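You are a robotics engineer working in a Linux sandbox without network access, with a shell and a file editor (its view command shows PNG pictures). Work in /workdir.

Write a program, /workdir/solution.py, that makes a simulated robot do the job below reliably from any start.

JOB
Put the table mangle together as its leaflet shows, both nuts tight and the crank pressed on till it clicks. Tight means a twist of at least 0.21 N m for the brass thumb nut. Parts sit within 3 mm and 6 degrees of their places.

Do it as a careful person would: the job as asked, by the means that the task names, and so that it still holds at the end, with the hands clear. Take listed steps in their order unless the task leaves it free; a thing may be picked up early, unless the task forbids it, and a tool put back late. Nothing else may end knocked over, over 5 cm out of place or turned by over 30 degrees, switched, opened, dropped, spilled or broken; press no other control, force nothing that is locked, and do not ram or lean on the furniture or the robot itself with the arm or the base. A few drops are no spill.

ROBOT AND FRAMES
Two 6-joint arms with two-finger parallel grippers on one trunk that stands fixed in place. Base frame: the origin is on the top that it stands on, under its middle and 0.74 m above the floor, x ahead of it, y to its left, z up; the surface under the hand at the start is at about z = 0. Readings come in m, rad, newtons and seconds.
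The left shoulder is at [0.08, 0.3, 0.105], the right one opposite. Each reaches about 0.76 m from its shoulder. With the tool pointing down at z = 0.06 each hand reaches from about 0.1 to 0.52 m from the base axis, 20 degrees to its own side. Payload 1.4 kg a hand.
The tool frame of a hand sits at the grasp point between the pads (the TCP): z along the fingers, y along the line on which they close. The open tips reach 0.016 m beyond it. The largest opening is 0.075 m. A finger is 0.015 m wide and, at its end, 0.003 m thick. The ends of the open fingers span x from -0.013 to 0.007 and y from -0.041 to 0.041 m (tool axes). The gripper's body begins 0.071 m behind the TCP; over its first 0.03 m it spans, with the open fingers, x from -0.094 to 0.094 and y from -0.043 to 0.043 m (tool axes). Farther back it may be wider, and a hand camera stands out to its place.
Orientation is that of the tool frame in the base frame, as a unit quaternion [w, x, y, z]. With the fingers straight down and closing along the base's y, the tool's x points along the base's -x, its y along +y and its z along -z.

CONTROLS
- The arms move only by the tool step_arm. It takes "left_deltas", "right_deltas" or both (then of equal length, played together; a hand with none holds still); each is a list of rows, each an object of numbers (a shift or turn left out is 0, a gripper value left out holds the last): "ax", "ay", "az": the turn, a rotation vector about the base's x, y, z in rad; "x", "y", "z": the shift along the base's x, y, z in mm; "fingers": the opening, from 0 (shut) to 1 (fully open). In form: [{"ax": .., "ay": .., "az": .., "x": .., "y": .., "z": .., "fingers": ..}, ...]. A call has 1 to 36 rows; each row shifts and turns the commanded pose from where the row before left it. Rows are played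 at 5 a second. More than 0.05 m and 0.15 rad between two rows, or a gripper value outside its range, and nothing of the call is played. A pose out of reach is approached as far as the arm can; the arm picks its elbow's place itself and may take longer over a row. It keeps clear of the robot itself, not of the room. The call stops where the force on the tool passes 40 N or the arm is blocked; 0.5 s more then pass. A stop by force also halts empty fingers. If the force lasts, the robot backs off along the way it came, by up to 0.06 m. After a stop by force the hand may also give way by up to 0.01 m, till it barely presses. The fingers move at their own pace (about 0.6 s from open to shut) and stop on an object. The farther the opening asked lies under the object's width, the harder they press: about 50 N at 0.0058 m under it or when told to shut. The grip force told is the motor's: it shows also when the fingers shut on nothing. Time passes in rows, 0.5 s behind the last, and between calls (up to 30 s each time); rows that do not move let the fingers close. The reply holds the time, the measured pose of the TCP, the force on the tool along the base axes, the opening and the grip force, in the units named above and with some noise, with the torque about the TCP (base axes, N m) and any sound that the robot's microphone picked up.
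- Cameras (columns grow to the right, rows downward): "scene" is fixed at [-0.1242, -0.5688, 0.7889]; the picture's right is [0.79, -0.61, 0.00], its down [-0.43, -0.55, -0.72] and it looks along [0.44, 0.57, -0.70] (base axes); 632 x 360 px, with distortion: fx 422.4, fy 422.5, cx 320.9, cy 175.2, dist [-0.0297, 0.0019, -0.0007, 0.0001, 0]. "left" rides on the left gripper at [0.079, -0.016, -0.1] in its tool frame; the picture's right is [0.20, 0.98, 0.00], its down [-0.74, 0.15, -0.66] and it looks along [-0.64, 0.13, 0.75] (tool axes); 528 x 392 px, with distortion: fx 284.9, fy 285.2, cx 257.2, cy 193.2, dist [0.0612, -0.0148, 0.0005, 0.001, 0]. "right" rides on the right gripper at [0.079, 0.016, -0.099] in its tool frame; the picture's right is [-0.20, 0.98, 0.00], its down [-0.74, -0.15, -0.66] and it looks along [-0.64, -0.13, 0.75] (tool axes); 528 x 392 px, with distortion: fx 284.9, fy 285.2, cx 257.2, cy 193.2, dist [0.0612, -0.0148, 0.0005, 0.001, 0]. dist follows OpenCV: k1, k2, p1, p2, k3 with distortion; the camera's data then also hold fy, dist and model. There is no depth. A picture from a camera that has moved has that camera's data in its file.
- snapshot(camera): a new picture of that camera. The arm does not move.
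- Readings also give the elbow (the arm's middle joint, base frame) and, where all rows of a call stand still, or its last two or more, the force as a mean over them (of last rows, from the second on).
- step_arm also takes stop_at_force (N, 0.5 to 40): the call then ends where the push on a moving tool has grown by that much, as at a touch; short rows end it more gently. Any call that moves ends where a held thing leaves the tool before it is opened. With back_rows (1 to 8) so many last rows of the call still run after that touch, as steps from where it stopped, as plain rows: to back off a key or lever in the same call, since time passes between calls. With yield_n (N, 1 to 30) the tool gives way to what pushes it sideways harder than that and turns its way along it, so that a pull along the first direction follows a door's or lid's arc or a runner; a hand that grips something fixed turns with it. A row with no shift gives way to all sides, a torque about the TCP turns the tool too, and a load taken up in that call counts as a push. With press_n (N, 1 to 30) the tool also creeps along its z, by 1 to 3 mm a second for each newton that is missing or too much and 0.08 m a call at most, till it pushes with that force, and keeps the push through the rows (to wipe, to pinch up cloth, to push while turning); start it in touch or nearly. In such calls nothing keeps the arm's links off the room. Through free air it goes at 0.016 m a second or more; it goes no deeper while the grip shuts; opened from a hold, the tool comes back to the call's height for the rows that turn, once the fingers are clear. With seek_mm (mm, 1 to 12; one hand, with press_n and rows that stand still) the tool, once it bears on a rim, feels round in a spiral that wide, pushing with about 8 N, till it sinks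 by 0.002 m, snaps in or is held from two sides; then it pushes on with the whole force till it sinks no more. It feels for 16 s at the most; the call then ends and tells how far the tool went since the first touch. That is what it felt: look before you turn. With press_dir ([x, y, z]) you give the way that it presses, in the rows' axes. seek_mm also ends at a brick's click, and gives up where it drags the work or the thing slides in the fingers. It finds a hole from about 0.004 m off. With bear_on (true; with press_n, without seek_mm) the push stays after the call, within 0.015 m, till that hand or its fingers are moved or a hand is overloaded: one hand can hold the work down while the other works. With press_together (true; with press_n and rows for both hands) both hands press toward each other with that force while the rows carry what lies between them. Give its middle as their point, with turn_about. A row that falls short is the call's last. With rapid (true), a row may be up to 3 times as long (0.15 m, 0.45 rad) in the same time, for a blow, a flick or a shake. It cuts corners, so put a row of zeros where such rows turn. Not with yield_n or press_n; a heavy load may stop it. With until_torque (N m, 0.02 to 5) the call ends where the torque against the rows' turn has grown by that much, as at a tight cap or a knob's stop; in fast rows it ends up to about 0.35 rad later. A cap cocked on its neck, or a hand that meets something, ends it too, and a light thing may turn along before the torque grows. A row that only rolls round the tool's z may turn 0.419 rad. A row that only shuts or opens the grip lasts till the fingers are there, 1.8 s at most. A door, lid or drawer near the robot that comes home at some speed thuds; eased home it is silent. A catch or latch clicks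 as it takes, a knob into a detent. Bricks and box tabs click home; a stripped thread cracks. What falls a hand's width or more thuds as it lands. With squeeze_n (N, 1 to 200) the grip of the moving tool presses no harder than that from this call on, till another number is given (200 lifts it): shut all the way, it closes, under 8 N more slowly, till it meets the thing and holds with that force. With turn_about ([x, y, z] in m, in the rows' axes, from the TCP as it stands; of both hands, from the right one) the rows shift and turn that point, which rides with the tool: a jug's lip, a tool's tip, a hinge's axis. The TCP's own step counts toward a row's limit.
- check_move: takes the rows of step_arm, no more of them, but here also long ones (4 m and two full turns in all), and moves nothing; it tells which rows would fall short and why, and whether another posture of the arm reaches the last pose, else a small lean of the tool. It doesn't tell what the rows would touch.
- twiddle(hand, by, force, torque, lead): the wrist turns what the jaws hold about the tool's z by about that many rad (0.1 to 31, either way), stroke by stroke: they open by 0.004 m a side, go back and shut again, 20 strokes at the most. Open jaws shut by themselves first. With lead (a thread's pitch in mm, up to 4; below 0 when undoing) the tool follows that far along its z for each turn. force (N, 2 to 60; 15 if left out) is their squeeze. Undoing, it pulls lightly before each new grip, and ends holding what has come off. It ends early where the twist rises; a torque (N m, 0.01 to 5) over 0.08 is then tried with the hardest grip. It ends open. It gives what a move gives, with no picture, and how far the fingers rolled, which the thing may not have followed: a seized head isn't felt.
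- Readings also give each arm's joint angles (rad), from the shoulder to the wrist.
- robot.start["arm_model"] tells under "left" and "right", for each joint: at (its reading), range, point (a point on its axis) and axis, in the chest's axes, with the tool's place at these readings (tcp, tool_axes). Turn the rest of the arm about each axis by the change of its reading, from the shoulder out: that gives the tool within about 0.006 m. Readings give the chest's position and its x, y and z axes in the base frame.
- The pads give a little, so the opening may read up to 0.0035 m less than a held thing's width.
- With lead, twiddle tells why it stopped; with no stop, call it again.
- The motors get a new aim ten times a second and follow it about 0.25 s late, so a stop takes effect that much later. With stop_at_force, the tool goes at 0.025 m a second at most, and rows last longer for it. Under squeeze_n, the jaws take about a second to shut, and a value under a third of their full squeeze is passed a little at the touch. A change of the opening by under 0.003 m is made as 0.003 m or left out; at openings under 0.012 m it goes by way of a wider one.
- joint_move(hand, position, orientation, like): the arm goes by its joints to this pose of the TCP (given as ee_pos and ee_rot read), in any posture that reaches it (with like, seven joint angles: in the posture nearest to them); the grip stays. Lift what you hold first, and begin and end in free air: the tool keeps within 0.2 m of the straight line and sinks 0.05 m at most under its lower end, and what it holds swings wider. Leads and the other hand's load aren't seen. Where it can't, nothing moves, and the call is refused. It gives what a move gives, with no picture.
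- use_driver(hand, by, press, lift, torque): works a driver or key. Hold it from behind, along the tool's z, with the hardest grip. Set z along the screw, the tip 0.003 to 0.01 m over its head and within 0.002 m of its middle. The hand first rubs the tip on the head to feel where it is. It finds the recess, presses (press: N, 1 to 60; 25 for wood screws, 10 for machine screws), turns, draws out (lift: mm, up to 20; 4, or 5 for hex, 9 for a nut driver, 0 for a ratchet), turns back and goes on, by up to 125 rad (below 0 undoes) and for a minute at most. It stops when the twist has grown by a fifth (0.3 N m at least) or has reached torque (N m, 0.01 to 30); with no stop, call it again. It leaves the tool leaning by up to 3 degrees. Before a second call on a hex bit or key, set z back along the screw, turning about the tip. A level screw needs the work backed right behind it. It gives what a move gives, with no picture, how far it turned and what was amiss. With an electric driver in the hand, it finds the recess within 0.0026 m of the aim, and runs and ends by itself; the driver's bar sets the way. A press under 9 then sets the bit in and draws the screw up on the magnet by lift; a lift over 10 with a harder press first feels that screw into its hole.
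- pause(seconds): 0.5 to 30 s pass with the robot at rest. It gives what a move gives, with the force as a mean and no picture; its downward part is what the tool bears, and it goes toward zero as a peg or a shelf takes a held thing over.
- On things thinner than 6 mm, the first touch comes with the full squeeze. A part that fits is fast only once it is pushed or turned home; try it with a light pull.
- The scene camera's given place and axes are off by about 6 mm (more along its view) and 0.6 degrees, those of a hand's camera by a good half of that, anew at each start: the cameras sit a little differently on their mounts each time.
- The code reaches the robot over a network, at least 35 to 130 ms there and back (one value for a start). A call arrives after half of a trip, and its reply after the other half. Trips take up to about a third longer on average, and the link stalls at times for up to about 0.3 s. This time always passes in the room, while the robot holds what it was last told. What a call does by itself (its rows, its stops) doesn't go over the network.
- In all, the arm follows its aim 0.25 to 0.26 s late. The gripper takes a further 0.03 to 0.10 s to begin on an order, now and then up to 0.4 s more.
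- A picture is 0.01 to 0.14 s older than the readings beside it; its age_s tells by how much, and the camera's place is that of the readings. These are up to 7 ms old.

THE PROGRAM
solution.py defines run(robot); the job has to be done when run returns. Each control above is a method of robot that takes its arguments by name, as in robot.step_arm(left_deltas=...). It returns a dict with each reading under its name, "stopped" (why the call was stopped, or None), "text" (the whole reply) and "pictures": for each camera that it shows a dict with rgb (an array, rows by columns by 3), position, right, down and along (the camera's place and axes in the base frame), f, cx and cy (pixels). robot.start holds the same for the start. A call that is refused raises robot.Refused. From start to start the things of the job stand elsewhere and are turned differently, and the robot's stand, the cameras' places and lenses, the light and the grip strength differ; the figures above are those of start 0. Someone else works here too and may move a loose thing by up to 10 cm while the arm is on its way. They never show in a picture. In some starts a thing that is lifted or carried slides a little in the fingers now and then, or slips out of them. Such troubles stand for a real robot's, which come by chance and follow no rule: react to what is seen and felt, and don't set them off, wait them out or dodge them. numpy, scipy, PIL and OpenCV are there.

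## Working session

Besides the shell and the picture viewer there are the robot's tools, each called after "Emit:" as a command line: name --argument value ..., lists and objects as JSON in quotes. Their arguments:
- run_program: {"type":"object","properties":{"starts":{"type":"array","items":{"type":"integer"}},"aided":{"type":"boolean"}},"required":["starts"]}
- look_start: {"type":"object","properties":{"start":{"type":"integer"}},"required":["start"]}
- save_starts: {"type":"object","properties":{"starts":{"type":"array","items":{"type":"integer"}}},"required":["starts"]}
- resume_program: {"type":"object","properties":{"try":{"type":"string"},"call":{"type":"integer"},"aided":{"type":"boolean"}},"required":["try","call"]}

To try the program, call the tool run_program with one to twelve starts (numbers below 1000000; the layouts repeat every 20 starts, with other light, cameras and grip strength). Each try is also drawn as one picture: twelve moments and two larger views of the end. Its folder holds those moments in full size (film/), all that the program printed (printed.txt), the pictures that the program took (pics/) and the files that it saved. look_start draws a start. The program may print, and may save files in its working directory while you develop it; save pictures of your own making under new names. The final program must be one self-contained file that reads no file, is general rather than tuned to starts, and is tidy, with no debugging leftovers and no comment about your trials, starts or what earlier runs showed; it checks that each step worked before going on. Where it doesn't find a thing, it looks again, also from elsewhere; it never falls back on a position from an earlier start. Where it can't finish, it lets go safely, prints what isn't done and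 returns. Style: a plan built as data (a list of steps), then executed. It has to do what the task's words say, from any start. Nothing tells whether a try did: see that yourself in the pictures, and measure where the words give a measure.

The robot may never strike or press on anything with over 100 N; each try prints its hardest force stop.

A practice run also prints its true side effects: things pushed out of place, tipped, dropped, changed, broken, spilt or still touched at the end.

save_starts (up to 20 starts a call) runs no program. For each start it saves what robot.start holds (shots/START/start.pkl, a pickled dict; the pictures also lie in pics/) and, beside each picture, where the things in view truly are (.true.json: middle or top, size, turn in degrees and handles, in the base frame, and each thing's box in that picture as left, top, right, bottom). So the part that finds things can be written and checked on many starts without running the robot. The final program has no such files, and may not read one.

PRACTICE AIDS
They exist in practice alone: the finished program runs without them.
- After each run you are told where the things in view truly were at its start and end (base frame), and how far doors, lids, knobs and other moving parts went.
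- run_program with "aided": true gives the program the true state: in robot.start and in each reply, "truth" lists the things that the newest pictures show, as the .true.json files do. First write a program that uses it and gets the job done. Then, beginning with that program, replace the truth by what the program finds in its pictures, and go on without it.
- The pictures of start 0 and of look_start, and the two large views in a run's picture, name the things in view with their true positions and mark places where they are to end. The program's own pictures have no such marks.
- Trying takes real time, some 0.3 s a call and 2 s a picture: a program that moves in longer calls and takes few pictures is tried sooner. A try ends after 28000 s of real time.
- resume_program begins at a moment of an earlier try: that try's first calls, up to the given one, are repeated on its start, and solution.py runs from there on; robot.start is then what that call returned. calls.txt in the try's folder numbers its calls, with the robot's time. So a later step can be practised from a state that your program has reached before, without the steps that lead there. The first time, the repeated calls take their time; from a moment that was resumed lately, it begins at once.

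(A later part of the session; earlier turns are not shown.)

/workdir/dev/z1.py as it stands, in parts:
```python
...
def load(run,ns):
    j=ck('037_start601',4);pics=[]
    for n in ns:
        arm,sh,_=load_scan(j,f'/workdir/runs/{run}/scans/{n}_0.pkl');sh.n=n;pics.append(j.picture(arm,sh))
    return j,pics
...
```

Emit:
run_program --starts '[820,821,822,823,824,825,826,827,828,829,830,831]'

```text
start 820: the program ran to its end; ended at 2019 s after 1111 calls; force stops 0; side effects: none; picture: runs/045_start820/film.png
truly, at the start (base frame, m): mangle frame middle [0.441, 0.012, 0.091], turned -87.0 degrees; bronze bearing middle [0.236, -0.321, 0.016], turned -101.0 degrees; pressure block middle [0.295, -0.297, 0.023], turned -82.0 degrees; coil spring middle [0.349, -0.29, 0.017], turned -82.0 degrees; bronze bearing middle [0.223, -0.271, 0.016], turned 109.0 degrees; pressure block middle [0.305, -0.368, 0.023], turned -82.0 degrees; coil spring middle [0.358, -0.361, 0.017], turned -82.0 degrees; wooden roller middle [0.212, -0.027, 0.032], turned 7.0 degrees; rubber roller middle [0.289, -0.029, 0.032], turned 7.0 degrees; feed board middle [0.326, 0.315, 0.015], turned -2.0 degrees; feed board middle [0.323, 0.235, 0.015], turned -2.0 degrees; top beam middle [0.33, 0.407, 0.02], turned -2.0 degrees; brass thumb nut middle [0.4, -0.283, 0.012], turned -82.0 degrees; brass thumb nut middle [0.41, -0.354, 0.012], turned -82.0 degrees; mangle crank middle [0.473, -0.309, 0.015], turned 7.0 degrees; small parts tray middle [0.364, -0.324, 0.006], turned -82.0 degrees
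truly, at the end (base frame, m): mangle frame middle [0.441, 0.012, 0.091], turned -87.0 degrees; bronze bearing middle [0.433, 0.136, 0.046], turned 93.0 degrees; pressure block middle [0.433, 0.136, 0.121], turned 93.0 degrees; coil spring middle [0.432, 0.136, 0.141], turned 49.0 degrees; wooden roller middle [0.44, 0.014, 0.058], turned 3.0 degrees; rubber roller middle [0.442, 0.003, 0.102], turned 3.0 degrees; feed board middle [0.492, 0.015, 0.077], turned 93.0 degrees; feed board middle [0.389, 0.009, 0.077], turned -86.0 degrees; top beam middle [0.44, 0.013, 0.171], turned -87.0 degrees; mangle crank middle [0.454, -0.17, 0.071], turned 4.0 degrees
A nut is down and has stood a twist of 0.32 N m.
A nut is down and has stood a twist of 0.34 N m.
The mangle is put together.

start 821: the program ran to its end; ended at 2626 s after 1322 calls; force stops 0; side effects: none; picture: runs/045_start821/film.png
truly, at the start (base frame, m): mangle frame middle [0.453, -0.021, 0.091], turned -90.0 degrees; bronze bearing middle [0.248, -0.354, 0.016], turned -90.0 degrees; pressure block middle [0.306, -0.354, 0.023], turned -90.0 degrees; coil spring middle [0.36, -0.354, 0.017], turned -90.0 degrees; bronze bearing middle [0.223, -0.489, 0.012], turned -123.0 degrees; pressure block middle [0.306, -0.426, 0.023], turned -90.0 degrees; coil spring middle [0.36, -0.426, 0.017], turned -90.0 degrees; wooden roller middle [0.219, -0.065, 0.032], turned 14.0 degrees; rubber roller middle [0.295, -0.057, 0.032], turned 14.0 degrees; feed board middle [0.362, 0.282, 0.015], turned -3.0 degrees; feed board middle [0.357, 0.202, 0.015], turned -3.0 degrees; top beam middle [0.367, 0.373, 0.02], turned -3.0 degrees; brass thumb nut middle [0.412, -0.354, 0.012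], turned -90.0 degrees; brass thumb nut middle [0.412, -0.426, 0.012], turned -90.0 degrees; mangle crank middle [0.48, -0.39, 0.015], turned -1.0 degrees; long parts tray middle [0.362, 0.292, 0.006], turned -93.0 degrees
truly, at the end (base frame, m): mangle frame middle [0.453, -0.021, 0.091], turned -90.0 degrees; bronze bearing middle [0.454, 0.104, 0.046], turned 90.0 degrees; pressure block middle [0.453, 0.104, 0.121], turned 90.0 degrees; coil spring middle [0.451, 0.103, 0.14], turned 52.0 degrees; wooden roller middle [0.452, -0.02, 0.058], turned 0.0 degrees; rubber roller middle [0.454, -0.03, 0.102], turned 0.0 degrees; feed board middle [0.505, -0.022, 0.077], turned 90.0 degrees; feed board middle [0.401, -0.021, 0.077], turned -90.0 degrees; top beam middle [0.454, -0.022, 0.171], turned -90.0 degrees; brass thumb nut middle [0.475, -0.145, 0.173], turned -77.0 degrees; brass thumb nut middle [0.431, 0.103, 0.173], turned 56.0 degrees
fit the left pressure block: no way to bring the pressure block to its place
fit the left pressure block: the pressure block can neither be taken nor pushed
fit the left pressure block: the pressure block can neither be taken nor pushed
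fit the left pressure block: the pressure block can neither be taken nor pushed
fit the left pressure block: the pressure block can neither be taken nor pushed
fit the left pressure block: the pressure block can neither be taken nor pushed
fit the left spring: no way to bring the spring to its place
fit the left spring: the spring can neither be taken nor pushed
fit the left spring: the spring can neither be taken nor pushed
fit the left spring: the spring can neither be taken nor pushed
fit the left spring: the spring can neither be taken nor pushed
fit the left spring: the spring can neither be taken nor pushed
fit the left nut: no way to bring the nut to its place
fit the left nut: the nut can neither be taken nor pushed
fit the left nut: no way to bring the nut to its place
A nut is down and has stood a twist of 0.33 N m.
A nut is down and has stood a twist of 0.32 N m.
The mangle is put together.

start 822: the program ran to its end; ended at 5557 s after 1709 calls; force stops 0; side effects: none; picture: runs/045_start822/film.png
truly, at the start (base frame, m): mangle frame middle [0.434, 0.007, 0.091], turned -91.0 degrees; bronze bearing middle [0.238, -0.443, 0.012], turned 8.0 degrees; pressure block middle [0.319, -0.255, 0.023], turned -94.0 degrees; coil spring middle [0.373, -0.259, 0.017], turned -94.0 degrees; bronze bearing middle [0.256, -0.323, 0.016], turned -94.0 degrees; pressure block middle [0.314, -0.327, 0.023], turned -94.0 degrees; coil spring middle [0.368, -0.33, 0.017], turned -94.0 degrees; wooden roller middle [0.214, -0.017, 0.032], turned 6.0 degrees; rubber roller middle [0.291, -0.02, 0.032], turned 6.0 degrees; feed board middle [0.317, 0.31, 0.015], turned 5.0 degrees; feed board middle [0.325, 0.23, 0.015], turned 5.0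 degrees; top beam middle [0.309, 0.401, 0.02], turned 5.0 degrees; brass thumb nut middle [0.425, -0.262, 0.012], turned -94.0 degrees; brass thumb nut middle [0.42, -0.334, 0.012], turned -94.0 degrees; mangle crank middle [0.49, -0.302, 0.015], turned -5.0 degrees; small parts tray middle [0.381, -0.295, 0.006], turned -94.0 degrees
truly, at the end (base frame, m): mangle frame middle [0.434, 0.007, 0.091], turned -91.0 degrees; bronze bearing middle [0.462, 0.026, 0.022], turned -71.0 degrees; pressure block middle [0.319, -0.255, 0.023], turned -94.0 degrees; coil spring middle [0.373, -0.259, 0.017], turned -94.0 degrees; pressure block middle [0.314, -0.327, 0.023], turned -94.0 degrees; coil spring middle [0.368, -0.33, 0.017], turned -94.0 degrees; wooden roller middle [0.214, -0.017, 0.032], turned 6.0 degrees; rubber roller middle [0.291, -0.02, 0.032], turned 6.0 degrees; feed board middle [0.317, 0.31, 0.015], turned 5.0 degrees; feed board middle [0.325, 0.23, 0.015], turned 5.0 degrees; top beam middle [0.309, 0.401, 0.02], turned 5.0 degrees; brass thumb nut middle [0.425, -0.262, 0.012], turned -94.0 degrees; brass thumb nut middle [0.42, -0.334, 0.012], turned -94.0 degrees; mangle crank middle [0.49, -0.302, 0.015], turned -5.0 degrees
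fit the left bearing: stopped in row 31 (left hand): the held thing left the tool; the commanded pose is now the measured one
fit the left bearing: the bearing is not to be found
fit the left bearing: the bearing is not to be found
fit the left bearing: the bearing is not to be found
fit the left bearing: the bearing is not to be found
fit the left bearing: the bearing is not to be found
fit the left bearing: it is not to be made out which way up the bearing lies
fit the left bearing: the bearing is not to be found
fit the left bearing: the bearing is not to be found
fit the left bearing: it is not to be made out which way up the bearing lies
fit the left bearing: the bearing is not to be found
fit the left bearing: the bearing is not to be found
fit the left bearing: the bearing is not to be found
fit the left bearing: the bearing is not to be found
Not done: fit the left bearing; fit the wooden roller; fit the rubber roller; fit the right pressure block; fit the left pressure block; fit the right spring; fit the left spring; fit the top beam; fit the right nut; fit the left nut; tighten the right nut; tighten the left nut; fit the front feed board; fit the rear feed board; fit the crank; press the crank on

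start 823: the program ran to its end; ended at 2269 s after 1153 calls; force stops 0; side effects: none; picture: runs/045_start823/film.png
truly, at the start (base frame, m): mangle frame middle [0.402, 0.251, 0.091], turned -95.0 degrees; bronze bearing middle [0.064, -0.136, 0.012], turned -105.0 degrees; pressure block middle [0.264, -0.017, 0.023], turned -89.0 degrees; bronze bearing middle [0.185, -0.204, 0.012], turned 97.0 degrees; pressure block middle [0.265, -0.089, 0.023], turned -89.0 degrees; coil spring middle [0.319, -0.089, 0.017], turned -89.0 degrees; wooden roller middle [0.186, 0.233, 0.032], turned -2.0 degrees; rubber roller middle [0.262, 0.22, 0.032], turned -2.0 degrees; feed board middle [0.281, 0.56, 0.015], turned -4.0 degrees; feed board middle [0.276, 0.48, 0.015], turned -4.0 degrees; top beam middle [0.287, 0.652, 0.02], turned -4.0 degrees; brass thumb nut middle [0.371, -0.088, 0.012], turned -89.0 degrees; mangle crank middle [0.438, -0.051, 0.015], turned 0.0 degrees; yellow t-shirt middle [0.333, -0.301, 0.032], its own corners (two of the hem, then the upper outer ends) [[0.254, -0.305, 0.001], [0.326, -0.297, 0.001], [0.382, -0.399, 0.001], [0.278, -0.224, 0.001]], the middle of its top edge [0.417, -0.323, 0.005], 21% lying open; roller rest middle [0.225, 0.232, 0.018], turned -92.0 degrees; small parts tray middle [0.329, -0.053, 0.006], turned -89.0 degrees
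truly, at the end (base frame, m): mangle frame middle [0.402, 0.251, 0.091], turned -95.0 degrees; bronze bearing middle [0.412, 0.374, 0.046], turned -95.0 degrees; pressure block middle [0.412, 0.375, 0.121], turned -95.0 degrees; coil spring middle [0.411, 0.375, 0.14], turned -43.0 degrees; wooden roller middle [0.401, 0.252, 0.058], turned -5.0 degrees; rubber roller middle [0.402, 0.242, 0.102], turned -5.0 degrees; feed board middle [0.454, 0.246, 0.077], turned 85.0 degrees; feed board middle [0.35, 0.255, 0.077], turned -95.0 degrees; top beam middle [0.401, 0.25, 0.171], turned 85.0 degrees; brass thumb nut middle [0.413, 0.125, 0.173], turned -80.0 degrees; brass thumb nut middle [0.39, 0.376, 0.173], turned -48.0 degrees
fit the right bearing: no way to bring the bearing to its place
fit the right bearing: it is not to be made out which way up the bearing lies
fit the left bearing: no way to bring the bearing to its place
A nut is down and has stood a twist of 0.28 N m.
A nut is down and has stood a twist of 0.25 N m.
The mangle is put together.

start 824: the program ran to its end; ended at 2275 s after 887 calls; force stops 0; side effects: none; picture: runs/045_start824/film.png
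truly, at the start (base frame, m): mangle frame middle [0.39, -0.033, 0.091], turned -93.0 degrees; bronze bearing middle [0.202, -0.37, 0.016], turned -142.0 degrees; pressure block middle [0.271, -0.358, 0.023], turned -89.0 degrees; coil spring middle [0.325, -0.357, 0.017], turned -89.0 degrees; bronze bearing middle [0.065, -0.453, 0.012], turned 176.0 degrees; pressure block middle [0.273, -0.43, 0.023], turned -89.0 degrees; coil spring middle [0.327, -0.429, 0.017], turned -89.0 degrees; wooden roller middle [0.164, -0.115, 0.032], turned 6.0 degrees; rubber roller middle [0.241, -0.118, 0.032], turned 6.0 degrees; feed board middle [0.277, 0.301, 0.015], turned -1.0 degrees; feed board middle [0.276, 0.221, 0.015], turned -1.0 degrees; top beam middle [0.278, 0.393, 0.02], turned -1.0 degrees; brass thumb nut middle [0.377, -0.356, 0.012], turned -89.0 degrees; brass thumb nut middle [0.379, -0.428, 0.012], turned -89.0 degrees; mangle crank middle [0.446, -0.39, 0.015], turned 0.0 degrees; long parts tray middle [0.277, 0.311, 0.006], turned -91.0 degrees
truly, at the end (base frame, m): mangle frame middle [0.39, -0.033, 0.091], turned -93.0 degrees; pressure block middle [0.271, -0.358, 0.023], turned -89.0 degrees; coil spring middle [0.325, -0.357, 0.017], turned -89.0 degrees; bronze bearing middle [0.668, -0.261, 0.014], turned -104.0 degrees; pressure block middle [0.273, -0.43, 0.023], turned -89.0 degrees; coil spring middle [0.327, -0.429, 0.017], turned -89.0 degrees; wooden roller middle [0.164, -0.115, 0.032], turned 6.0 degrees; feed board middle [0.277, 0.301, 0.015], turned -1.0 degrees; feed board middle [0.276, 0.221, 0.015], turned -1.0 degrees; top beam middle [0.278, 0.393, 0.02], turned -1.0 degrees; brass thumb nut middle [0.379, -0.428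, 0.012], turned -89.0 degrees
fit the left bearing: stopped in row 7 (right hand): the held thing left the tool; the commanded pose is now the measured one
fit the left bearing: the bearing is not to be found
fit the left bearing: the bearing is not to be found
fit the left bearing: the bearing is not to be found
fit the left bearing: the bearing is not to be found
fit the left bearing: the bearing is not to be found
fit the left bearing: the bearing is not to be found
fit the left bearing: the bearing is not to be found
fit the left bearing: the bearing is not to be found
fit the left bearing: the bearing is not to be found
fit the left bearing: the bearing is not to be found
fit the left bearing: the bearing is not to be found
fit the left bearing: the bearing is not to be found
fit the left bearing: the bearing is not to be found
Not done: fit the left bearing; fit the wooden roller; fit the rubber roller; fit the right pressure block; fit the left pressure block; fit the right spring; fit the left spring; fit the top beam; fit the right nut; fit the left nut; tighten the right nut; tighten the left nut; fit the front feed board; fit the rear feed board; fit the crank; press the crank on

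start 825: the program ran to its end; ended at 2020 s after 1244 calls; force stops 0; side effects: none; picture: runs/045_start825/film.png
truly, at the start (base frame, m): mangle frame middle [0.446, 0.106, 0.091], turned -89.0 degrees; bronze bearing middle [0.265, -0.242, 0.016], turned 8.0 degrees; pressure block middle [0.325, -0.209, 0.023], turned -91.0 degrees; coil spring middle [0.379, -0.209, 0.017], turned -91.0 degrees; bronze bearing middle [0.161, -0.303, 0.012], turned 120.0 degrees; pressure block middle [0.324, -0.281, 0.023], turned -91.0 degrees; coil spring middle [0.378, -0.281, 0.017], turned -91.0 degrees; wooden roller middle [0.232, 0.049, 0.032], turned 0.0 degrees; rubber roller middle [0.308, 0.038, 0.032], turned 0.0 degrees; feed board middle [0.319, 0.417, 0.015], turned -3.0 degrees; feed board middle [0.315, 0.337, 0.015], turned -3.0 degrees; top beam middle [0.323, 0.509, 0.02], turned -3.0 degrees; brass thumb nut middle [0.431, -0.21, 0.012], turned -91.0 degrees; brass thumb nut middle [0.43, -0.282, 0.012], turned -91.0 degrees; mangle crank middle [0.499, -0.246, 0.015], turned -2.0 degrees; small parts tray middle [0.389, -0.245, 0.006], turned -91.0 degrees
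truly, at the end (base frame, m): mangle frame middle [0.446, 0.106, 0.091], turned -89.0 degrees; pressure block middle [0.449, -0.018, 0.121], turned -89.0 degrees; bronze bearing middle [0.444, 0.23, 0.046], turned -89.0 degrees; pressure block middle [0.445, 0.23, 0.121], turned 91.0 degrees; coil spring middle [0.445, 0.23, 0.141], turned 0.0 degrees; wooden roller middle [0.445, 0.108, 0.058], turned 1.0 degrees; rubber roller middle [0.447, 0.097, 0.102], turned 1.0 degrees; feed board middle [0.499, 0.107, 0.077], turned 91.0 degrees; feed board middle [0.395, 0.105, 0.077], turned -89.0 degrees; top beam middle [0.447, 0.107, 0.171], turned -89.0 degrees; brass thumb nut middle [0.422, 0.229, 0.173], turned -20.0 degrees; mangle crank middle [0.451, -0.077, 0.071], turned 1.0 degrees
A nut is down and has stood a twist of 0.34 N m.
A nut is down and has stood a twist of 0.31 N m.
The mangle is put together.

start 826: the program ran to its end; ended at 1980 s after 1141 calls; force stops 0; side effects: none; picture: runs/045_start826/film.png
truly, at the start (base frame, m): mangle frame middle [0.454, 0.116, 0.091], turned -96.0 degrees; bronze bearing middle [0.154, -0.276, 0.012], turned 77.0 degrees; pressure block middle [0.306, -0.204, 0.023], turned -90.0 degrees; coil spring middle [0.36, -0.204, 0.017], turned -90.0 degrees; bronze bearing middle [0.251, -0.297, 0.016], turned -119.0 degrees; pressure block middle [0.306, -0.276, 0.023], turned -90.0 degrees; coil spring middle [0.36, -0.276, 0.017], turned -90.0 degrees; wooden roller middle [0.212, 0.117, 0.032], turned 0.0 degrees; rubber roller middle [0.288, 0.106, 0.032], turned 0.0 degrees; feed board middle [0.357, 0.434, 0.015], turned -1.0 degrees; feed board middle [0.356, 0.354,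 0.015], turned -1.0 degrees; top beam middle [0.358, 0.526, 0.02], turned -1.0 degrees; brass thumb nut middle [0.412, -0.204, 0.012], turned -90.0 degrees; brass thumb nut middle [0.412, -0.276, 0.012], turned -90.0 degrees; mangle crank middle [0.48, -0.24, 0.015], turned -1.0 degrees; small parts tray middle [0.37, -0.24, 0.006], turned -90.0 degrees
truly, at the end (base frame, m): mangle frame middle [0.454, 0.116, 0.091], turned -96.0 degrees; bronze bearing middle [0.467, 0.24, 0.046], turned -96.0 degrees; pressure block middle [0.467, 0.24, 0.121], turned 84.0 degrees; coil spring middle [0.467, 0.24, 0.141], turned -20.0 degrees; wooden roller middle [0.454, 0.118, 0.058], turned -6.0 degrees; rubber roller middle [0.454, 0.107, 0.102], turned -6.0 degrees; feed board middle [0.506, 0.11, 0.077], turned 84.0 degrees; feed board middle [0.402, 0.122, 0.077], turned -96.0 degrees; top beam middle [0.454, 0.117, 0.171], turned -96.0 degrees; brass thumb nut middle [0.463, -0.01, 0.173], turned -93.0 degrees; brass thumb nut middle [0.445, 0.242, 0.173], turned -43.0 degrees; mangle crank middle [0.438, -0.065, 0.071], turned -6.0 degrees
A nut is down and has stood a twist of 0.41 N m.
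A nut is down and has stood a twist of 0.33 N m.
The mangle is put together.

start 827: the program ran to its end; ended at 2127 s after 1196 calls; force stops 0; side effects: none; picture: runs/045_start827/film.png
truly, at the start (base frame, m): mangle frame middle [0.444, 0.204, 0.091], turned -85.0 degrees; bronze bearing middle [0.145, -0.227, 0.012], turned -163.0 degrees; pressure block middle [0.318, -0.098, 0.023], turned -87.0 degrees; coil spring middle [0.372, -0.095, 0.017], turned -87.0 degrees; bronze bearing middle [0.123, -0.177, 0.012], turned 146.0 degrees; pressure block middle [0.321, -0.17, 0.023], turned -87.0 degrees; coil spring middle [0.375, -0.167, 0.017], turned -87.0 degrees; wooden roller middle [0.228, 0.205, 0.032], turned -1.0 degrees; rubber roller middle [0.303, 0.192, 0.032], turned -1.0 degrees; feed board middle [0.368, 0.567, 0.015], turned 1.0 degrees; feed board middle [0.369, 0.487, 0.015], turned 1.0 degrees; top beam middle [0.366, 0.659, 0.02], turned 1.0 degrees; brass thumb nut middle [0.424, -0.093, 0.012], turned -87.0 degrees; brass thumb nut middle [0.427, -0.165, 0.012], turned -87.0 degrees; mangle crank middle [0.494, -0.126, 0.015], turned 2.0 degrees; yellow t-shirt middle [0.383, -0.351, 0.032], its own corners (two of the hem, then the upper outer ends) [[0.304, -0.355, 0.001], [0.376, -0.347, 0.001], [0.432, -0.449, 0.001], [0.328, -0.274, 0.001]], the middle of its top edge [0.467, -0.373, 0.005], 21% lying open
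truly, at the end (base frame, m): mangle frame middle [0.444, 0.204, 0.091], turned -85.0 degrees; bronze bearing middle [0.433, 0.328, 0.046], turned -85.0 degrees; pressure block middle [0.434, 0.328, 0.121], turned -85.0 degrees; coil spring middle [0.433, 0.328, 0.141], turned -27.0 degrees; wooden roller middle [0.443, 0.205, 0.058], turned 5.0 degrees; rubber roller middle [0.446, 0.195, 0.102], turned 5.0 degrees; feed board middle [0.495, 0.208, 0.077], turned 95.0 degrees; feed board middle [0.392, 0.199, 0.077], turned -85.0 degrees; top beam middle [0.444, 0.204, 0.171], turned -85.0 degrees; brass thumb nut middle [0.477, 0.082, 0.173], turned -85.0 degrees; brass thumb nut middle [0.411, 0.325, 0.173], turned -53.0 degrees; mangle crank middle [0.463, 0.022, 0.071], turned 5.0 degrees
fit the left bearing: stopped in row 6 (right hand): the held thing left the tool; the commanded pose is now the measured one
A nut is down and has stood a twist of 0.45 N m.
A nut is down and has stood a twist of 0.29 N m.
fit the rear feed board: stopped in row 6 (left hand): the held thing left the tool; the commanded pose is now the measured one
The mangle is put together.

start 828: the program ran to its end; ended at 2492 s after 831 calls; force stops 0; side effects: none; picture: runs/045_start828/film.png
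truly, at the start (base frame, m): mangle frame middle [0.391, 0.123, 0.091], turned -87.0 degrees; bronze bearing middle [0.204, -0.167, 0.016], turned -72.0 degrees; pressure block middle [0.252, -0.203, 0.023], turned -92.0 degrees; coil spring middle [0.306, -0.205, 0.017], turned -92.0 degrees; bronze bearing middle [0.204, -0.293, 0.016], turned 142.0 degrees; pressure block middle [0.249, -0.275, 0.023], turned -92.0 degrees; coil spring middle [0.303, -0.277, 0.017], turned -92.0 degrees; wooden roller middle [0.178, 0.058, 0.032], turned 1.0 degrees; rubber roller middle [0.254, 0.049, 0.032], turned 1.0 degrees; feed board middle [0.291, 0.449, 0.015], turned -4.0 degrees; feed board middle [0.285, 0.369, 0.015], turned -4.0 degrees; top beam middle [0.297, 0.54, 0.02], turned -4.0 degrees; brass thumb nut middle [0.358, -0.207, 0.012], turned -92.0 degrees; brass thumb nut middle [0.355, -0.279, 0.012], turned -92.0 degrees; mangle crank middle [0.424, -0.245, 0.015], turned -3.0 degrees; small parts tray middle [0.315, -0.241, 0.006], turned -92.0 degrees
truly, at the end (base frame, m): mangle frame middle [0.391, 0.123, 0.091], turned -87.0 degrees; pressure block middle [0.252, -0.203, 0.023], turned -92.0 degrees; coil spring middle [0.306, -0.205, 0.017], turned -92.0 degrees; bronze bearing middle [0.43, 0.226, 0.028], turned -87.0 degrees; pressure block middle [0.249, -0.275, 0.023], turned -92.0 degrees; coil spring middle [0.303, -0.277, 0.017], turned -92.0 degrees; wooden roller middle [0.178, 0.058, 0.032], turned 1.0 degrees; rubber roller middle [0.254, 0.049, 0.032], turned 1.0 degrees; feed board middle [0.291, 0.449, 0.015], turned -4.0 degrees; feed board middle [0.285, 0.369, 0.015], turned -4.0 degrees; top beam middle [0.297, 0.54, 0.02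], turned -4.0 degrees; brass thumb nut middle [0.358, -0.207, 0.012], turned -92.0 degrees; brass thumb nut middle [0.355, -0.279, 0.012], turned -92.0 degrees; mangle crank middle [0.424, -0.245, 0.015], turned -3.0 degrees
fit the left bearing: stopped in row 29 (left hand): the held thing left the tool; the commanded pose is now the measured one
fit the left bearing: the bearing does not sit in its place
fit the left bearing: it is not to be made out which way up the bearing lies
fit the left bearing: the bearing can neither be taken nor pushed
fit the left bearing: the bearing is not to be found
fit the left bearing: the bearing is not to be found
fit the left bearing: the bearing is not to be found
fit the left bearing: the bearing is not to be found
fit the left bearing: the bearing is not to be found
fit the left bearing: the bearing is not to be found
fit the left bearing: the bearing is not to be found
fit the left bearing: the bearing is not to be found
fit the left bearing: the bearing can neither be taken nor pushed
fit the left bearing: the bearing is not to be found
Not done: fit the left bearing; fit the wooden roller; fit the rubber roller; fit the right pressure block; fit the left pressure block; fit the right spring; fit the left spring; fit the top beam; fit the right nut; fit the left nut; tighten the right nut; tighten the left nut; fit the front feed board; fit the rear feed board; fit the crank; press the crank on

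start 829: the program ran to its end; ended at 2590 s after 1108 calls; force stops 0; side effects: none; picture: runs/045_start829/film.png
truly, at the start (base frame, m): mangle frame middle [0.452, 0.024, 0.091], turned -87.0 degrees; bronze bearing middle [0.225, -0.352, 0.016], turned 129.0 degrees; pressure block middle [0.286, -0.313, 0.023], turned -86.0 degrees; coil spring middle [0.34, -0.309, 0.017], turned -86.0 degrees; pressure block middle [0.291, -0.385, 0.023], turned -86.0 degrees; coil spring middle [0.344, -0.381, 0.017], turned -86.0 degrees; wooden roller middle [0.211, 0.005, 0.032], turned 13.0 degrees; rubber roller middle [0.288, 0.011, 0.032], turned 13.0 degrees; feed board middle [0.301, 0.352, 0.015], turned 5.0 degrees; feed board middle [0.309, 0.272, 0.015], turned 5.0 degrees; top beam middle [0.293, 0.444, 0.02], turned 5.0 degrees; brass thumb nut middle [0.392, -0.306, 0.012], turned -86.0 degrees; brass thumb nut middle [0.396, -0.378, 0.012], turned -86.0 degrees; mangle crank middle [0.462, -0.337, 0.015], turned 3.0 degrees; small parts tray middle [0.352, -0.345, 0.006], turned -86.0 degrees; long parts tray middle [0.3, 0.362, 0.006], turned -85.0 degrees
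truly, at the end (base frame, m): mangle frame middle [0.452, 0.024, 0.091], turned -87.0 degrees; pressure block middle [0.459, -0.1, 0.121], turned -87.0 degrees; coil spring middle [0.461, -0.1, 0.14], turned -102.0 degrees; bronze bearing middle [0.445, 0.148, 0.046], turned 94.0 degrees; pressure block middle [0.444, 0.147, 0.121], turned 93.0 degrees; coil spring middle [0.443, 0.147, 0.141], turned 34.0 degrees; wooden roller middle [0.452, 0.024, 0.058], turned 3.0 degrees; rubber roller middle [0.452, 0.012, 0.102], turned 3.0 degrees; feed board middle [0.301, 0.352, 0.015], turned 5.0 degrees; feed board middle [0.309, 0.272, 0.015], turned 5.0 degrees; top beam middle [0.324, 0.054, 0.016], turned -82.0 degrees; mangle crank middle [0.462, -0.337, 0.015], turned 3.0 degrees
fit the top beam: stopped in row 31 (left hand): the held thing left the tool; the commanded pose is now the measured one
fit the top beam: the top beam is not to be found
fit the top beam: the top beam is not to be found
fit the top beam: the top beam is not to be found
fit the top beam: the top beam is not to be found
fit the top beam: the top beam is not to be found
fit the top beam: the top beam is not to be found
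fit the top beam: the top beam is not to be found
fit the top beam: the top beam is not to be found
fit the top beam: the top beam is not to be found
fit the top beam: the top beam is not to be found
fit the top beam: the top beam is not to be found
fit the top beam: the top beam is not to be found
fit the top beam: the top beam is not to be found
Not done: fit the top beam; fit the right nut; fit the left nut; tighten the right nut; tighten the left nut; fit the front feed board; fit the rear feed board; fit the crank; press the crank on

start 830: the program ran to its end; ended at 2041 s after 1137 calls; force stops 0; side effects: none; picture: runs/045_start830/film.png
truly, at the start (base frame, m): mangle frame middle [0.445, 0.026, 0.091], turned -88.0 degrees; bronze bearing middle [0.258, -0.288, 0.016], turned 41.0 degrees; pressure block middle [0.306, -0.304, 0.023], turned -90.0 degrees; coil spring middle [0.36, -0.304, 0.017], turned -90.0 degrees; pressure block middle [0.306, -0.376, 0.023], turned -90.0 degrees; coil spring middle [0.36, -0.376, 0.017], turned -90.0 degrees; wooden roller middle [0.211, -0.024, 0.032], turned -7.0 degrees; rubber roller middle [0.285, -0.044, 0.032], turned -7.0 degrees; feed board middle [0.413, 0.317, 0.015], turned -2.0 degrees; feed board middle [0.37, 0.25, 0.015], turned 0.0 degrees; top beam middle [0.37, 0.422, 0.02], turned 0.0 degrees; brass thumb nut middle [0.412, -0.304, 0.012], turned -90.0 degrees; brass thumb nut middle [0.412, -0.376, 0.012], turned -90.0 degrees; mangle crank middle [0.48, -0.34, 0.015], turned -1.0 degrees; long parts tray middle [0.37, 0.34, 0.006], turned -90.0 degrees; small parts tray middle [0.37, -0.34, 0.006], turned -90.0 degrees
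truly, at the end (base frame, m): mangle frame middle [0.445, 0.026, 0.091], turned -88.0 degrees; pressure block middle [0.449, -0.098, 0.12], turned -88.0 degrees; bronze bearing middle [0.44, 0.15, 0.046], turned -88.0 degrees; pressure block middle [0.439, 0.15, 0.121], turned 92.0 degrees; coil spring middle [0.437, 0.15, 0.14], turned 7.0 degrees; wooden roller middle [0.444, 0.027, 0.058], turned 2.0 degrees; rubber roller middle [0.446, 0.017, 0.102], turned 2.0 degrees; feed board middle [0.496, 0.028, 0.077], turned 92.0 degrees; feed board middle [0.392, 0.024, 0.077], turned -88.0 degrees; top beam middle [0.444, 0.026, 0.171], turned -88.0 degrees; brass thumb nut middle [0.472, -0.097, 0.173], turned -79.0 degrees; brass thumb nut middle [0.417, 0.149, 0.173], turned -63.0 degrees; mangle crank middle [0.454, -0.156, 0.071], turned 2.0 degrees
A nut is down and has stood a twist of 0.39 N m.
A nut is down and has stood a twist of 0.30 N m.
The mangle is put together.

start 831: the program ran to its end; ended at 2128 s after 1252 calls; force stops 0; side effects: none; picture: runs/045_start831/film.png
truly, at the start (base frame, m): mangle frame middle [0.445, 0.11, 0.091], turned -87.0 degrees; bronze bearing middle [0.246, -0.16, 0.016], turned 85.0 degrees; pressure block middle [0.306, -0.19, 0.023], turned -93.0 degrees; coil spring middle [0.36, -0.192, 0.017], turned -93.0 degrees; bronze bearing middle [0.156, -0.339, 0.012], turned -38.0 degrees; pressure block middle [0.303, -0.262, 0.023], turned -93.0 degrees; coil spring middle [0.357, -0.264, 0.017], turned -93.0 degrees; wooden roller middle [0.219, 0.052, 0.032], turned 1.0 degrees; rubber roller middle [0.295, 0.042, 0.032], turned 1.0 degrees; feed board middle [0.315, 0.424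, 0.015], turned 11.0 degrees; feed board middle [0.329, 0.345, 0.015], turned 11.0 degrees; top beam middle [0.298, 0.514, 0.02], turned 11.0 degrees; brass thumb nut middle [0.412, -0.194, 0.012], turned -93.0 degrees; brass thumb nut middle [0.409, -0.266, 0.012], turned -93.0 degrees; mangle crank middle [0.479, -0.233, 0.015], turned -4.0 degrees; small parts tray middle [0.369, -0.229, 0.006], turned -93.0 degrees
truly, at the end (base frame, m): mangle frame middle [0.445, 0.11, 0.091], turned -87.0 degrees; bronze bearing middle [0.439, 0.234, 0.046], turned 93.0 degrees; pressure block middle [0.439, 0.234, 0.121], turned 93.0 degrees; coil spring middle [0.441, 0.234, 0.141], turned -18.0 degrees; wooden roller middle [0.444, 0.112, 0.058], turned 3.0 degrees; rubber roller middle [0.446, 0.101, 0.102], turned 3.0 degrees; feed board middle [0.497, 0.113, 0.077], turned 93.0 degrees; feed board middle [0.392, 0.108, 0.077], turned -87.0 degrees; top beam middle [0.444, 0.111, 0.171], turned -87.0 degrees; brass thumb nut middle [0.473, -0.013, 0.173], turned -84.0 degrees; brass thumb nut middle [0.416, 0.233, 0.173], turned -77.0 degrees; mangle crank middle [0.456, -0.072, 0.071], turned 3.0 degrees
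A nut is down and has stood a twist of 0.27 N m.
A nut is down and has stood a twist of 0.49 N m.
fit the crank: the fingers did not close on the crank as they should
fit the crank: the fingers do not get round the crank
The mangle is put together.
```

```bash
cd /workdir; cat dev/ck.py | cut -c1-220; python3 -c "
import json;print(json.load(open(sorted(__import__('glob').glob('runs/045_start829/pics/9*_left.json'))[0])))" | cut -c1-700; for s in 822 824 828 829; do ls runs/045_start$s/pics/*.png | wc -l; grep -n -i "left the\|stopped" runs/045_start$s/calls.txt | head -3; done; cat src/70_robot.py | sed -n 1,36p; sed -n 120,232p src/70_robot.py; cat src/35_table.py
```

```text
exec(open('/workdir/dev/fake.py').read())
def ck(run,k):
    j=Off.__new__(Off);j.robot=FakeRobot(int(run.split('start')[-1]));j.restore(f'/workdir/runs/{run}/ck_{k}.pkl');return j
{'position': [0.3052, 0.1989, 0.2367], 'right': [-0.9518, -0.2114, 0.222], 'down': [-0.0786, 0.8683, 0.4898], 'along': [-0.2963, 0.4488, -0.8432], 'f': 284.9, 'cx': 257.2, 'cy': 193.2, 'fy': 285.2, 'dist': [0.0612, -0.0148, 0.0005, 0.001, 0], 'model': 'radial', 'age_s': 0.037}
593
339
318
406


# ----------------------------------------------------------------------------
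# Moving and looking
# ----------------------------------------------------------------------------

PARKED = {hand: np.array([0.95 * side, -0.45, 1.0, 1.35, 0, 0]) for hand, side in SIDE.items()}
GOOD_FIT, FRAME_FIT, REST_FIT = 0.3, 0.42, 0.38
BROAD_VIEW = 160
CLUTTER = 60.0


class Blocked(Trouble):
    """There is no clear way, and nothing has moved."""


class Hemmed(Trouble):
    """No hand can take a part as it lies and bring it to its place."""


class Dropped(Trouble):
    """The part has left the fingers."""


class Station:
    """The robot, and all that is known of the table before it."""

    def __init__(self, robot, kinds):
        self.robot, self.belief = robot, Belief()
        self.arms = {hand: Arm(hand, self.belief, robot.start) for hand in SIDE}
        self.frame, *self.parts = [self.belief.add(Part(kind), np.zeros(6)) for kind in (FRAMES, *kinds)]
        self.things, self.zones, self.soft_zones, self.clicks, self.attempt = [], [], [], 0, 0

    def other(self, arm):
        return self.arms["left" if arm.name == "right" else "right"]

            self.park(self.other(arm))

    def set_fingers(self, arm, gap, **options):
        """Open or shut the fingers, and give them more time if they have neither got there nor met anything."""
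        gap = float(np.clip(gap, 0, FULL_GAP))
        reply = self.call("step_arm", **{arm.name + "_deltas": [{"fingers": gap / FULL_GAP}, {}]}, **options)
        if abs(arm.gap - gap) > 3 and reply[arm.name + "_grip_force"] < 4:
            self.call("pause", seconds=0.8)

    def snapshot(self, arm):
        picture = self.robot.snapshot(camera=arm.name)["pictures"][arm.name]
        arm.gains.append(whitening(picture))
        shot = Shot(picture, np.median(arm.gains, 0))
        arm.follow(solve_joints(arm_base(arm.name), shot.read @ inverse(camera_mount(arm.name))))
        return shot

    def in_sight(self, arm, without=None):
        """The solids that can hide something from an arm's camera, with their poses in it."""
        back, other = inverse(arm.camera.placed()), self.other(arm)
        solids = [(body.solid, body) for body in (arm, other, *self.things) if body is not without]
        return [(solid, back @ body.placed()) for solid, body in (*solids, (OWN_PALM, arm), (WRIST, other))]

    def suppose(self, part, parent, pose, sigma):
        self.belief.assume(part, parent, pose)
        self.belief.widen(part, part.wobble(sigma))

    def measure(self, arm, shot, body):
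        """Fit a body to a picture and, if it is there, learn from that. Tells whether it was."""
        pose, slope = relative(arm.camera, body), self.belief.slope(arm.camera, body)
        extents, spans, rough = body.solid.extents, body.solid.spans, 0.2 if body is self.frame or body is arm else 0.6
        line = pose[:3, :3].T @ apply(pose, body.solid.marks.mean(0))
        noise = np.diag(np.square([0.2] * 3 + list(rough * 1.3 / spans)))
        noise[:3, :3] += np.outer(line, line) * (rough / np.median(extents)) ** 2
        prior = slope @ self.belief.covariance @ slope.T + noise + np.diag(np.square([0.4] * 3 + list(0.4 / spans)))
        least, fair = (FRAME_FIT, 0.48) if body is self.frame else (GOOD_FIT, 0.58)
        others = self.in_sight(arm, body)
        fit = best_fit(shot, body.solid, pose, prior, others, least + 0.1)
        if body is not arm and fit.support < fair and fit.count >= (BROAD_VIEW if body is self.frame else FEW_EDGES):
            wide = best_fit(shot, body.solid, pose, prior + body.straying(), others, fair + 0.1)
            more = wide.support * wide.count > max(20, 1.25 * fit.support * fit.count)
            if more and wide.support > max(fit.support + 0.15, 0.5):
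                fit, prior = wide, prior + body.straying()
                self.belief.widen(body, body.straying())
                self.strayed(body, wide)
        self.noted(arm, shot, body, pose, fit)
        if fit.support < least or fit.count < FEW_EDGES:
            return False
        soften = np.linalg.inv(np.eye(6) + 0.5 * fit.information @ noise)
        evidence = (fit.information + np.linalg.inv(prior)) @ fit.values
        self.belief.learn(slope, 0.5 * soften @ fit.information, 0.5 * soften @ evidence)
        return True

    def look(self, arm, *bodies):
        """Take a picture and measure the frame and the bodies in it; tells whether all of these were there."""
        shot = self.snapshot(arm)
        if self.frame not in bodies:
            self.measure(arm, shot, self.frame)
        return all([self.measure(arm, shot, body) for body in bodies])

    def take_view(self, arm, joints, points, worth, hiding, coming=()):
        """Go to the best of some postures for seeing points; worth(rows, eyes, shown) rates some of them."""
        cameras, other = link_poses(arm.parent.local, joints)[-1] @ arm.camera.local, self.other(arm)
        backs = np.linalg.inv(cameras)
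        seen = apply(backs, points)
        shown = unhidden(arm.name, seen)

        def ranked(rows):
            effort = 0.05 * np.abs(joints[rows] - arm.joints).sum(1)
            return rows[np.argsort(effort - worth(rows, cameras[rows, :3, 3], shown[rows]))]

        solids = [(thing.solid, thing.placed()) for thing in (*hiding, other)] + [(WRIST, other.placed())]
        space, order, clear = self.space(arm, coming=coming), ranked(np.arange(len(joints))), []
        for first in range(0, len(order), 80):
            batch = order[first:first + 80]
            clear += list(batch[space.clearance(joints[batch], FULL_GAP, floor=CLUTTER) > 18][:7])
            if len(clear) > 50:
                break
        for k in clear:
            shown[k] &= unblocked([(solid, backs[k] @ pose) for solid, pose in solids], seen[k])
        for k in ranked(np.array(clear, int))[:6]:
            with suppress(Blocked):
                self.travel(arm, joints[k], FULL_GAP, space)
                return True
        return False

    def view(self, arm, body, unlike=(), coming=(), aspect=None):
        """Take the camera to where it learns most about a body, in a new posture; `aspect` rates the ways to it."""
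        pose, marks = body.placed(), body.solid.marks
        doubt, middle = self.belief.doubt(None if body is self.frame else self.frame, body), apply(pose, marks.mean(0))
        joints = viewpoints(arm, middle, (160, 210, 270, 340))
        novelty = np.zeros(len(joints))
        if len(unlike):
            novelty = np.linalg.norm((joints[:, None] - unlike) * (1.5, 1, 1, 1, 1, 0.5), axis=2).min(1).clip(0, 1.4)

        def worth(rows, eyes, shown):
            suits = aspect(unit(eyes - middle)) + shown.mean(1) if aspect else 0
            return (2 * sharpness(doubt, marks, apply(inverse(pose), eyes), shown) + 0.8 * novelty[rows]
                    + 2 * shown.mean(1) + 6 * suits)

        hiding = [thing for thing in self.things if thing is not body]
        return self.take_view(arm, joints, apply(pose, marks), worth, hiding, coming)

    def inspect(self, arm, body, unlike=()):
        """Look at a body from a good place; tells whether it was there."""
        return self.view(arm, body, unlike) and self.look(arm, body)

    def calibrate_camera(self, arm):
        """Find how the camera sits on its mount from the fingers in its pictures."""
        for gap in (25, 50, FULL_GAP):
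            self.set_fingers(arm, gap)
            self.measure(arm, self.snapshot(arm), arm)

    def calibrate_arms(self):


# ----------------------------------------------------------------------------
# The table top as a map
# ----------------------------------------------------------------------------

CELL = 10.0
HEAP = Hull([turn(Z, angle)[:3, :3] @ (radius, 0, z) for radius, z in ((90, 0), (70, 55), (35, 115))
             for angle in np.arange(0, 360, 30) * DEG], "")


class Ground:
    """Which cells of the table show its bare top in a picture of the whole scene."""

    xs, ys = np.arange(-50, 621, CELL), np.arange(-640, 801, CELL)
    cells = np.stack(np.meshgrid(xs, ys, [0.0], indexing="ij"), -1)[:, :, 0]

    def __init__(self, shot):
        seen = apply(inverse(shot.read), self.cells)
        shown = shot.shows(seen)
        colours = np.log(sample(cv2.GaussianBlur(shot.rgb, (0, 0), 0.8), shot.project(seen)) + 8)
        level = colours.mean(-1)
        features = np.dstack([(colours - level[..., None]) / 0.06, level / 0.4])
        some = features[shown][::7]
        usual = some[(cdist(some, some) < 0.7).sum(1).argmax()]
        self.bare = shown & (np.linalg.norm(features - usual, axis=2) < 1.3)
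        self.room = CELL * cv2.distanceTransform(np.pad(self.bare, 1).astype(np.uint8), cv2.DIST_L2, 5)[1:-1, 1:-1]

    def flat_at(self, points):
        rows, columns = (np.clip(np.round((points[..., k] - line[0]) / CELL).astype(int), 0, len(line) - 1)
                         for k, line in enumerate((self.xs, self.ys)))
        return self.room[rows, columns] > 20

    def spots(self):
        """Points well inside the bare parts, some way apart."""
        order = np.argsort(-np.minimum(self.room, 60), axis=None, kind="stable")[:(self.room > 38).sum()]
        spots = [np.full(3, np.inf)]
        for point in self.cells.reshape(-1, 3)[order]:
            if 110 < point[0] < 540 and cdist([point], spots).min() > 55:
                spots.append(point)
        return np.array(spots)[1:]


def laundry_zone(shots):
    """The space that the heap of yellow laundry takes up, from pictures of the whole scene."""
    cells, skirt = Ground.cells.reshape(-1, 3), np.random.default_rng(0).uniform((-80, -80, 5), (80, 80, 45), (150, 3))
    scores = np.zeros(len(cells))
    for shot in shots:
        seen = apply(inverse(shot.read), cells[:, None] + skirt[HEAP.distance(skirt) < 0])
        scores += np.where(shot.shows(seen, 1), sample(shot.mask("yellow"), shot.project(seen)), 0.1).mean(1)
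    near = np.linalg.norm(cells - cells[scores.argmax()], axis=1) < 120
    return HEAP.moved(shift(*cells[near & (scores >= 0.85 * scores.max())].mean(0)))


def nearness(point, scatter):
    """Weights for the cells that fall off with the distance from a point."""
    return np.exp(-0.5 * ((Ground.cells[..., :2] - point[:2]) ** 2).sum(-1) / scatter ** 2)
```

```bash
cd /workdir && cat > dev/z11.py <<'E'
import json,glob,cv2,numpy as np
rows=[]
for s,P,W in [(822,(462,26,22),130),(824,(668,-261,14),200),(828,(430,226,28),130),(829,(324,54,16),420)]:
    fs=sorted(glob.glob(f'/workdir/runs/045_start{s}/pics/*t.json'),key=lambda f:int(f.split('/')[-1].split('_')[0]));fs=fs[len(fs)*6//10:];c=[]
    for f in fs:
        d=json.load(open(f));R=np.array([d['right'],d['down'],d['along']]);p=R@(np.array(P)-1e3*np.array(d['position']))
        if p[2]<50: continue
        u=285*p[:2]/p[2]+(257,193)
        if 40<u[0]<490 and 20<u[1]<220: c.append((p[2],f,u,R[:2,2]-p[:2]/p[2]*R[2,2]))
    c.sort(key=lambda e:e[0]);c=c[:max(6,len(c)*2//3)];c=c[::max(1,len(c)//6)][:6];ims=[]
    for z,f,u,up in c:
        M=cv2.getRotationMatrix2D(tuple(map(float,u)),np.degrees(np.arctan2(up[0],-up[1])),250/(W*285/z));M[:,2]+=125-u
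        im=cv2.warpAffine(cv2.imread(f[:-4]+'png'),M,(250,250),flags=cv2.INTER_CUBIC);im=(255*(im/255)**.75).astype(np.uint8);cv2.putText(im,'%d %s'%(s,f.split('/')[-1][:-5]),(2,14),0,.5,(0,255,255));ims.append(im)
    while len(ims)<6: ims.append(np.zeros((250,250,3),np.uint8))
    rows.append(np.hstack(ims))
cv2.imwrite('/tmp/a.png',np.vstack(rows))
E
python3 dev/z11.py
```

```text
(no output)
```

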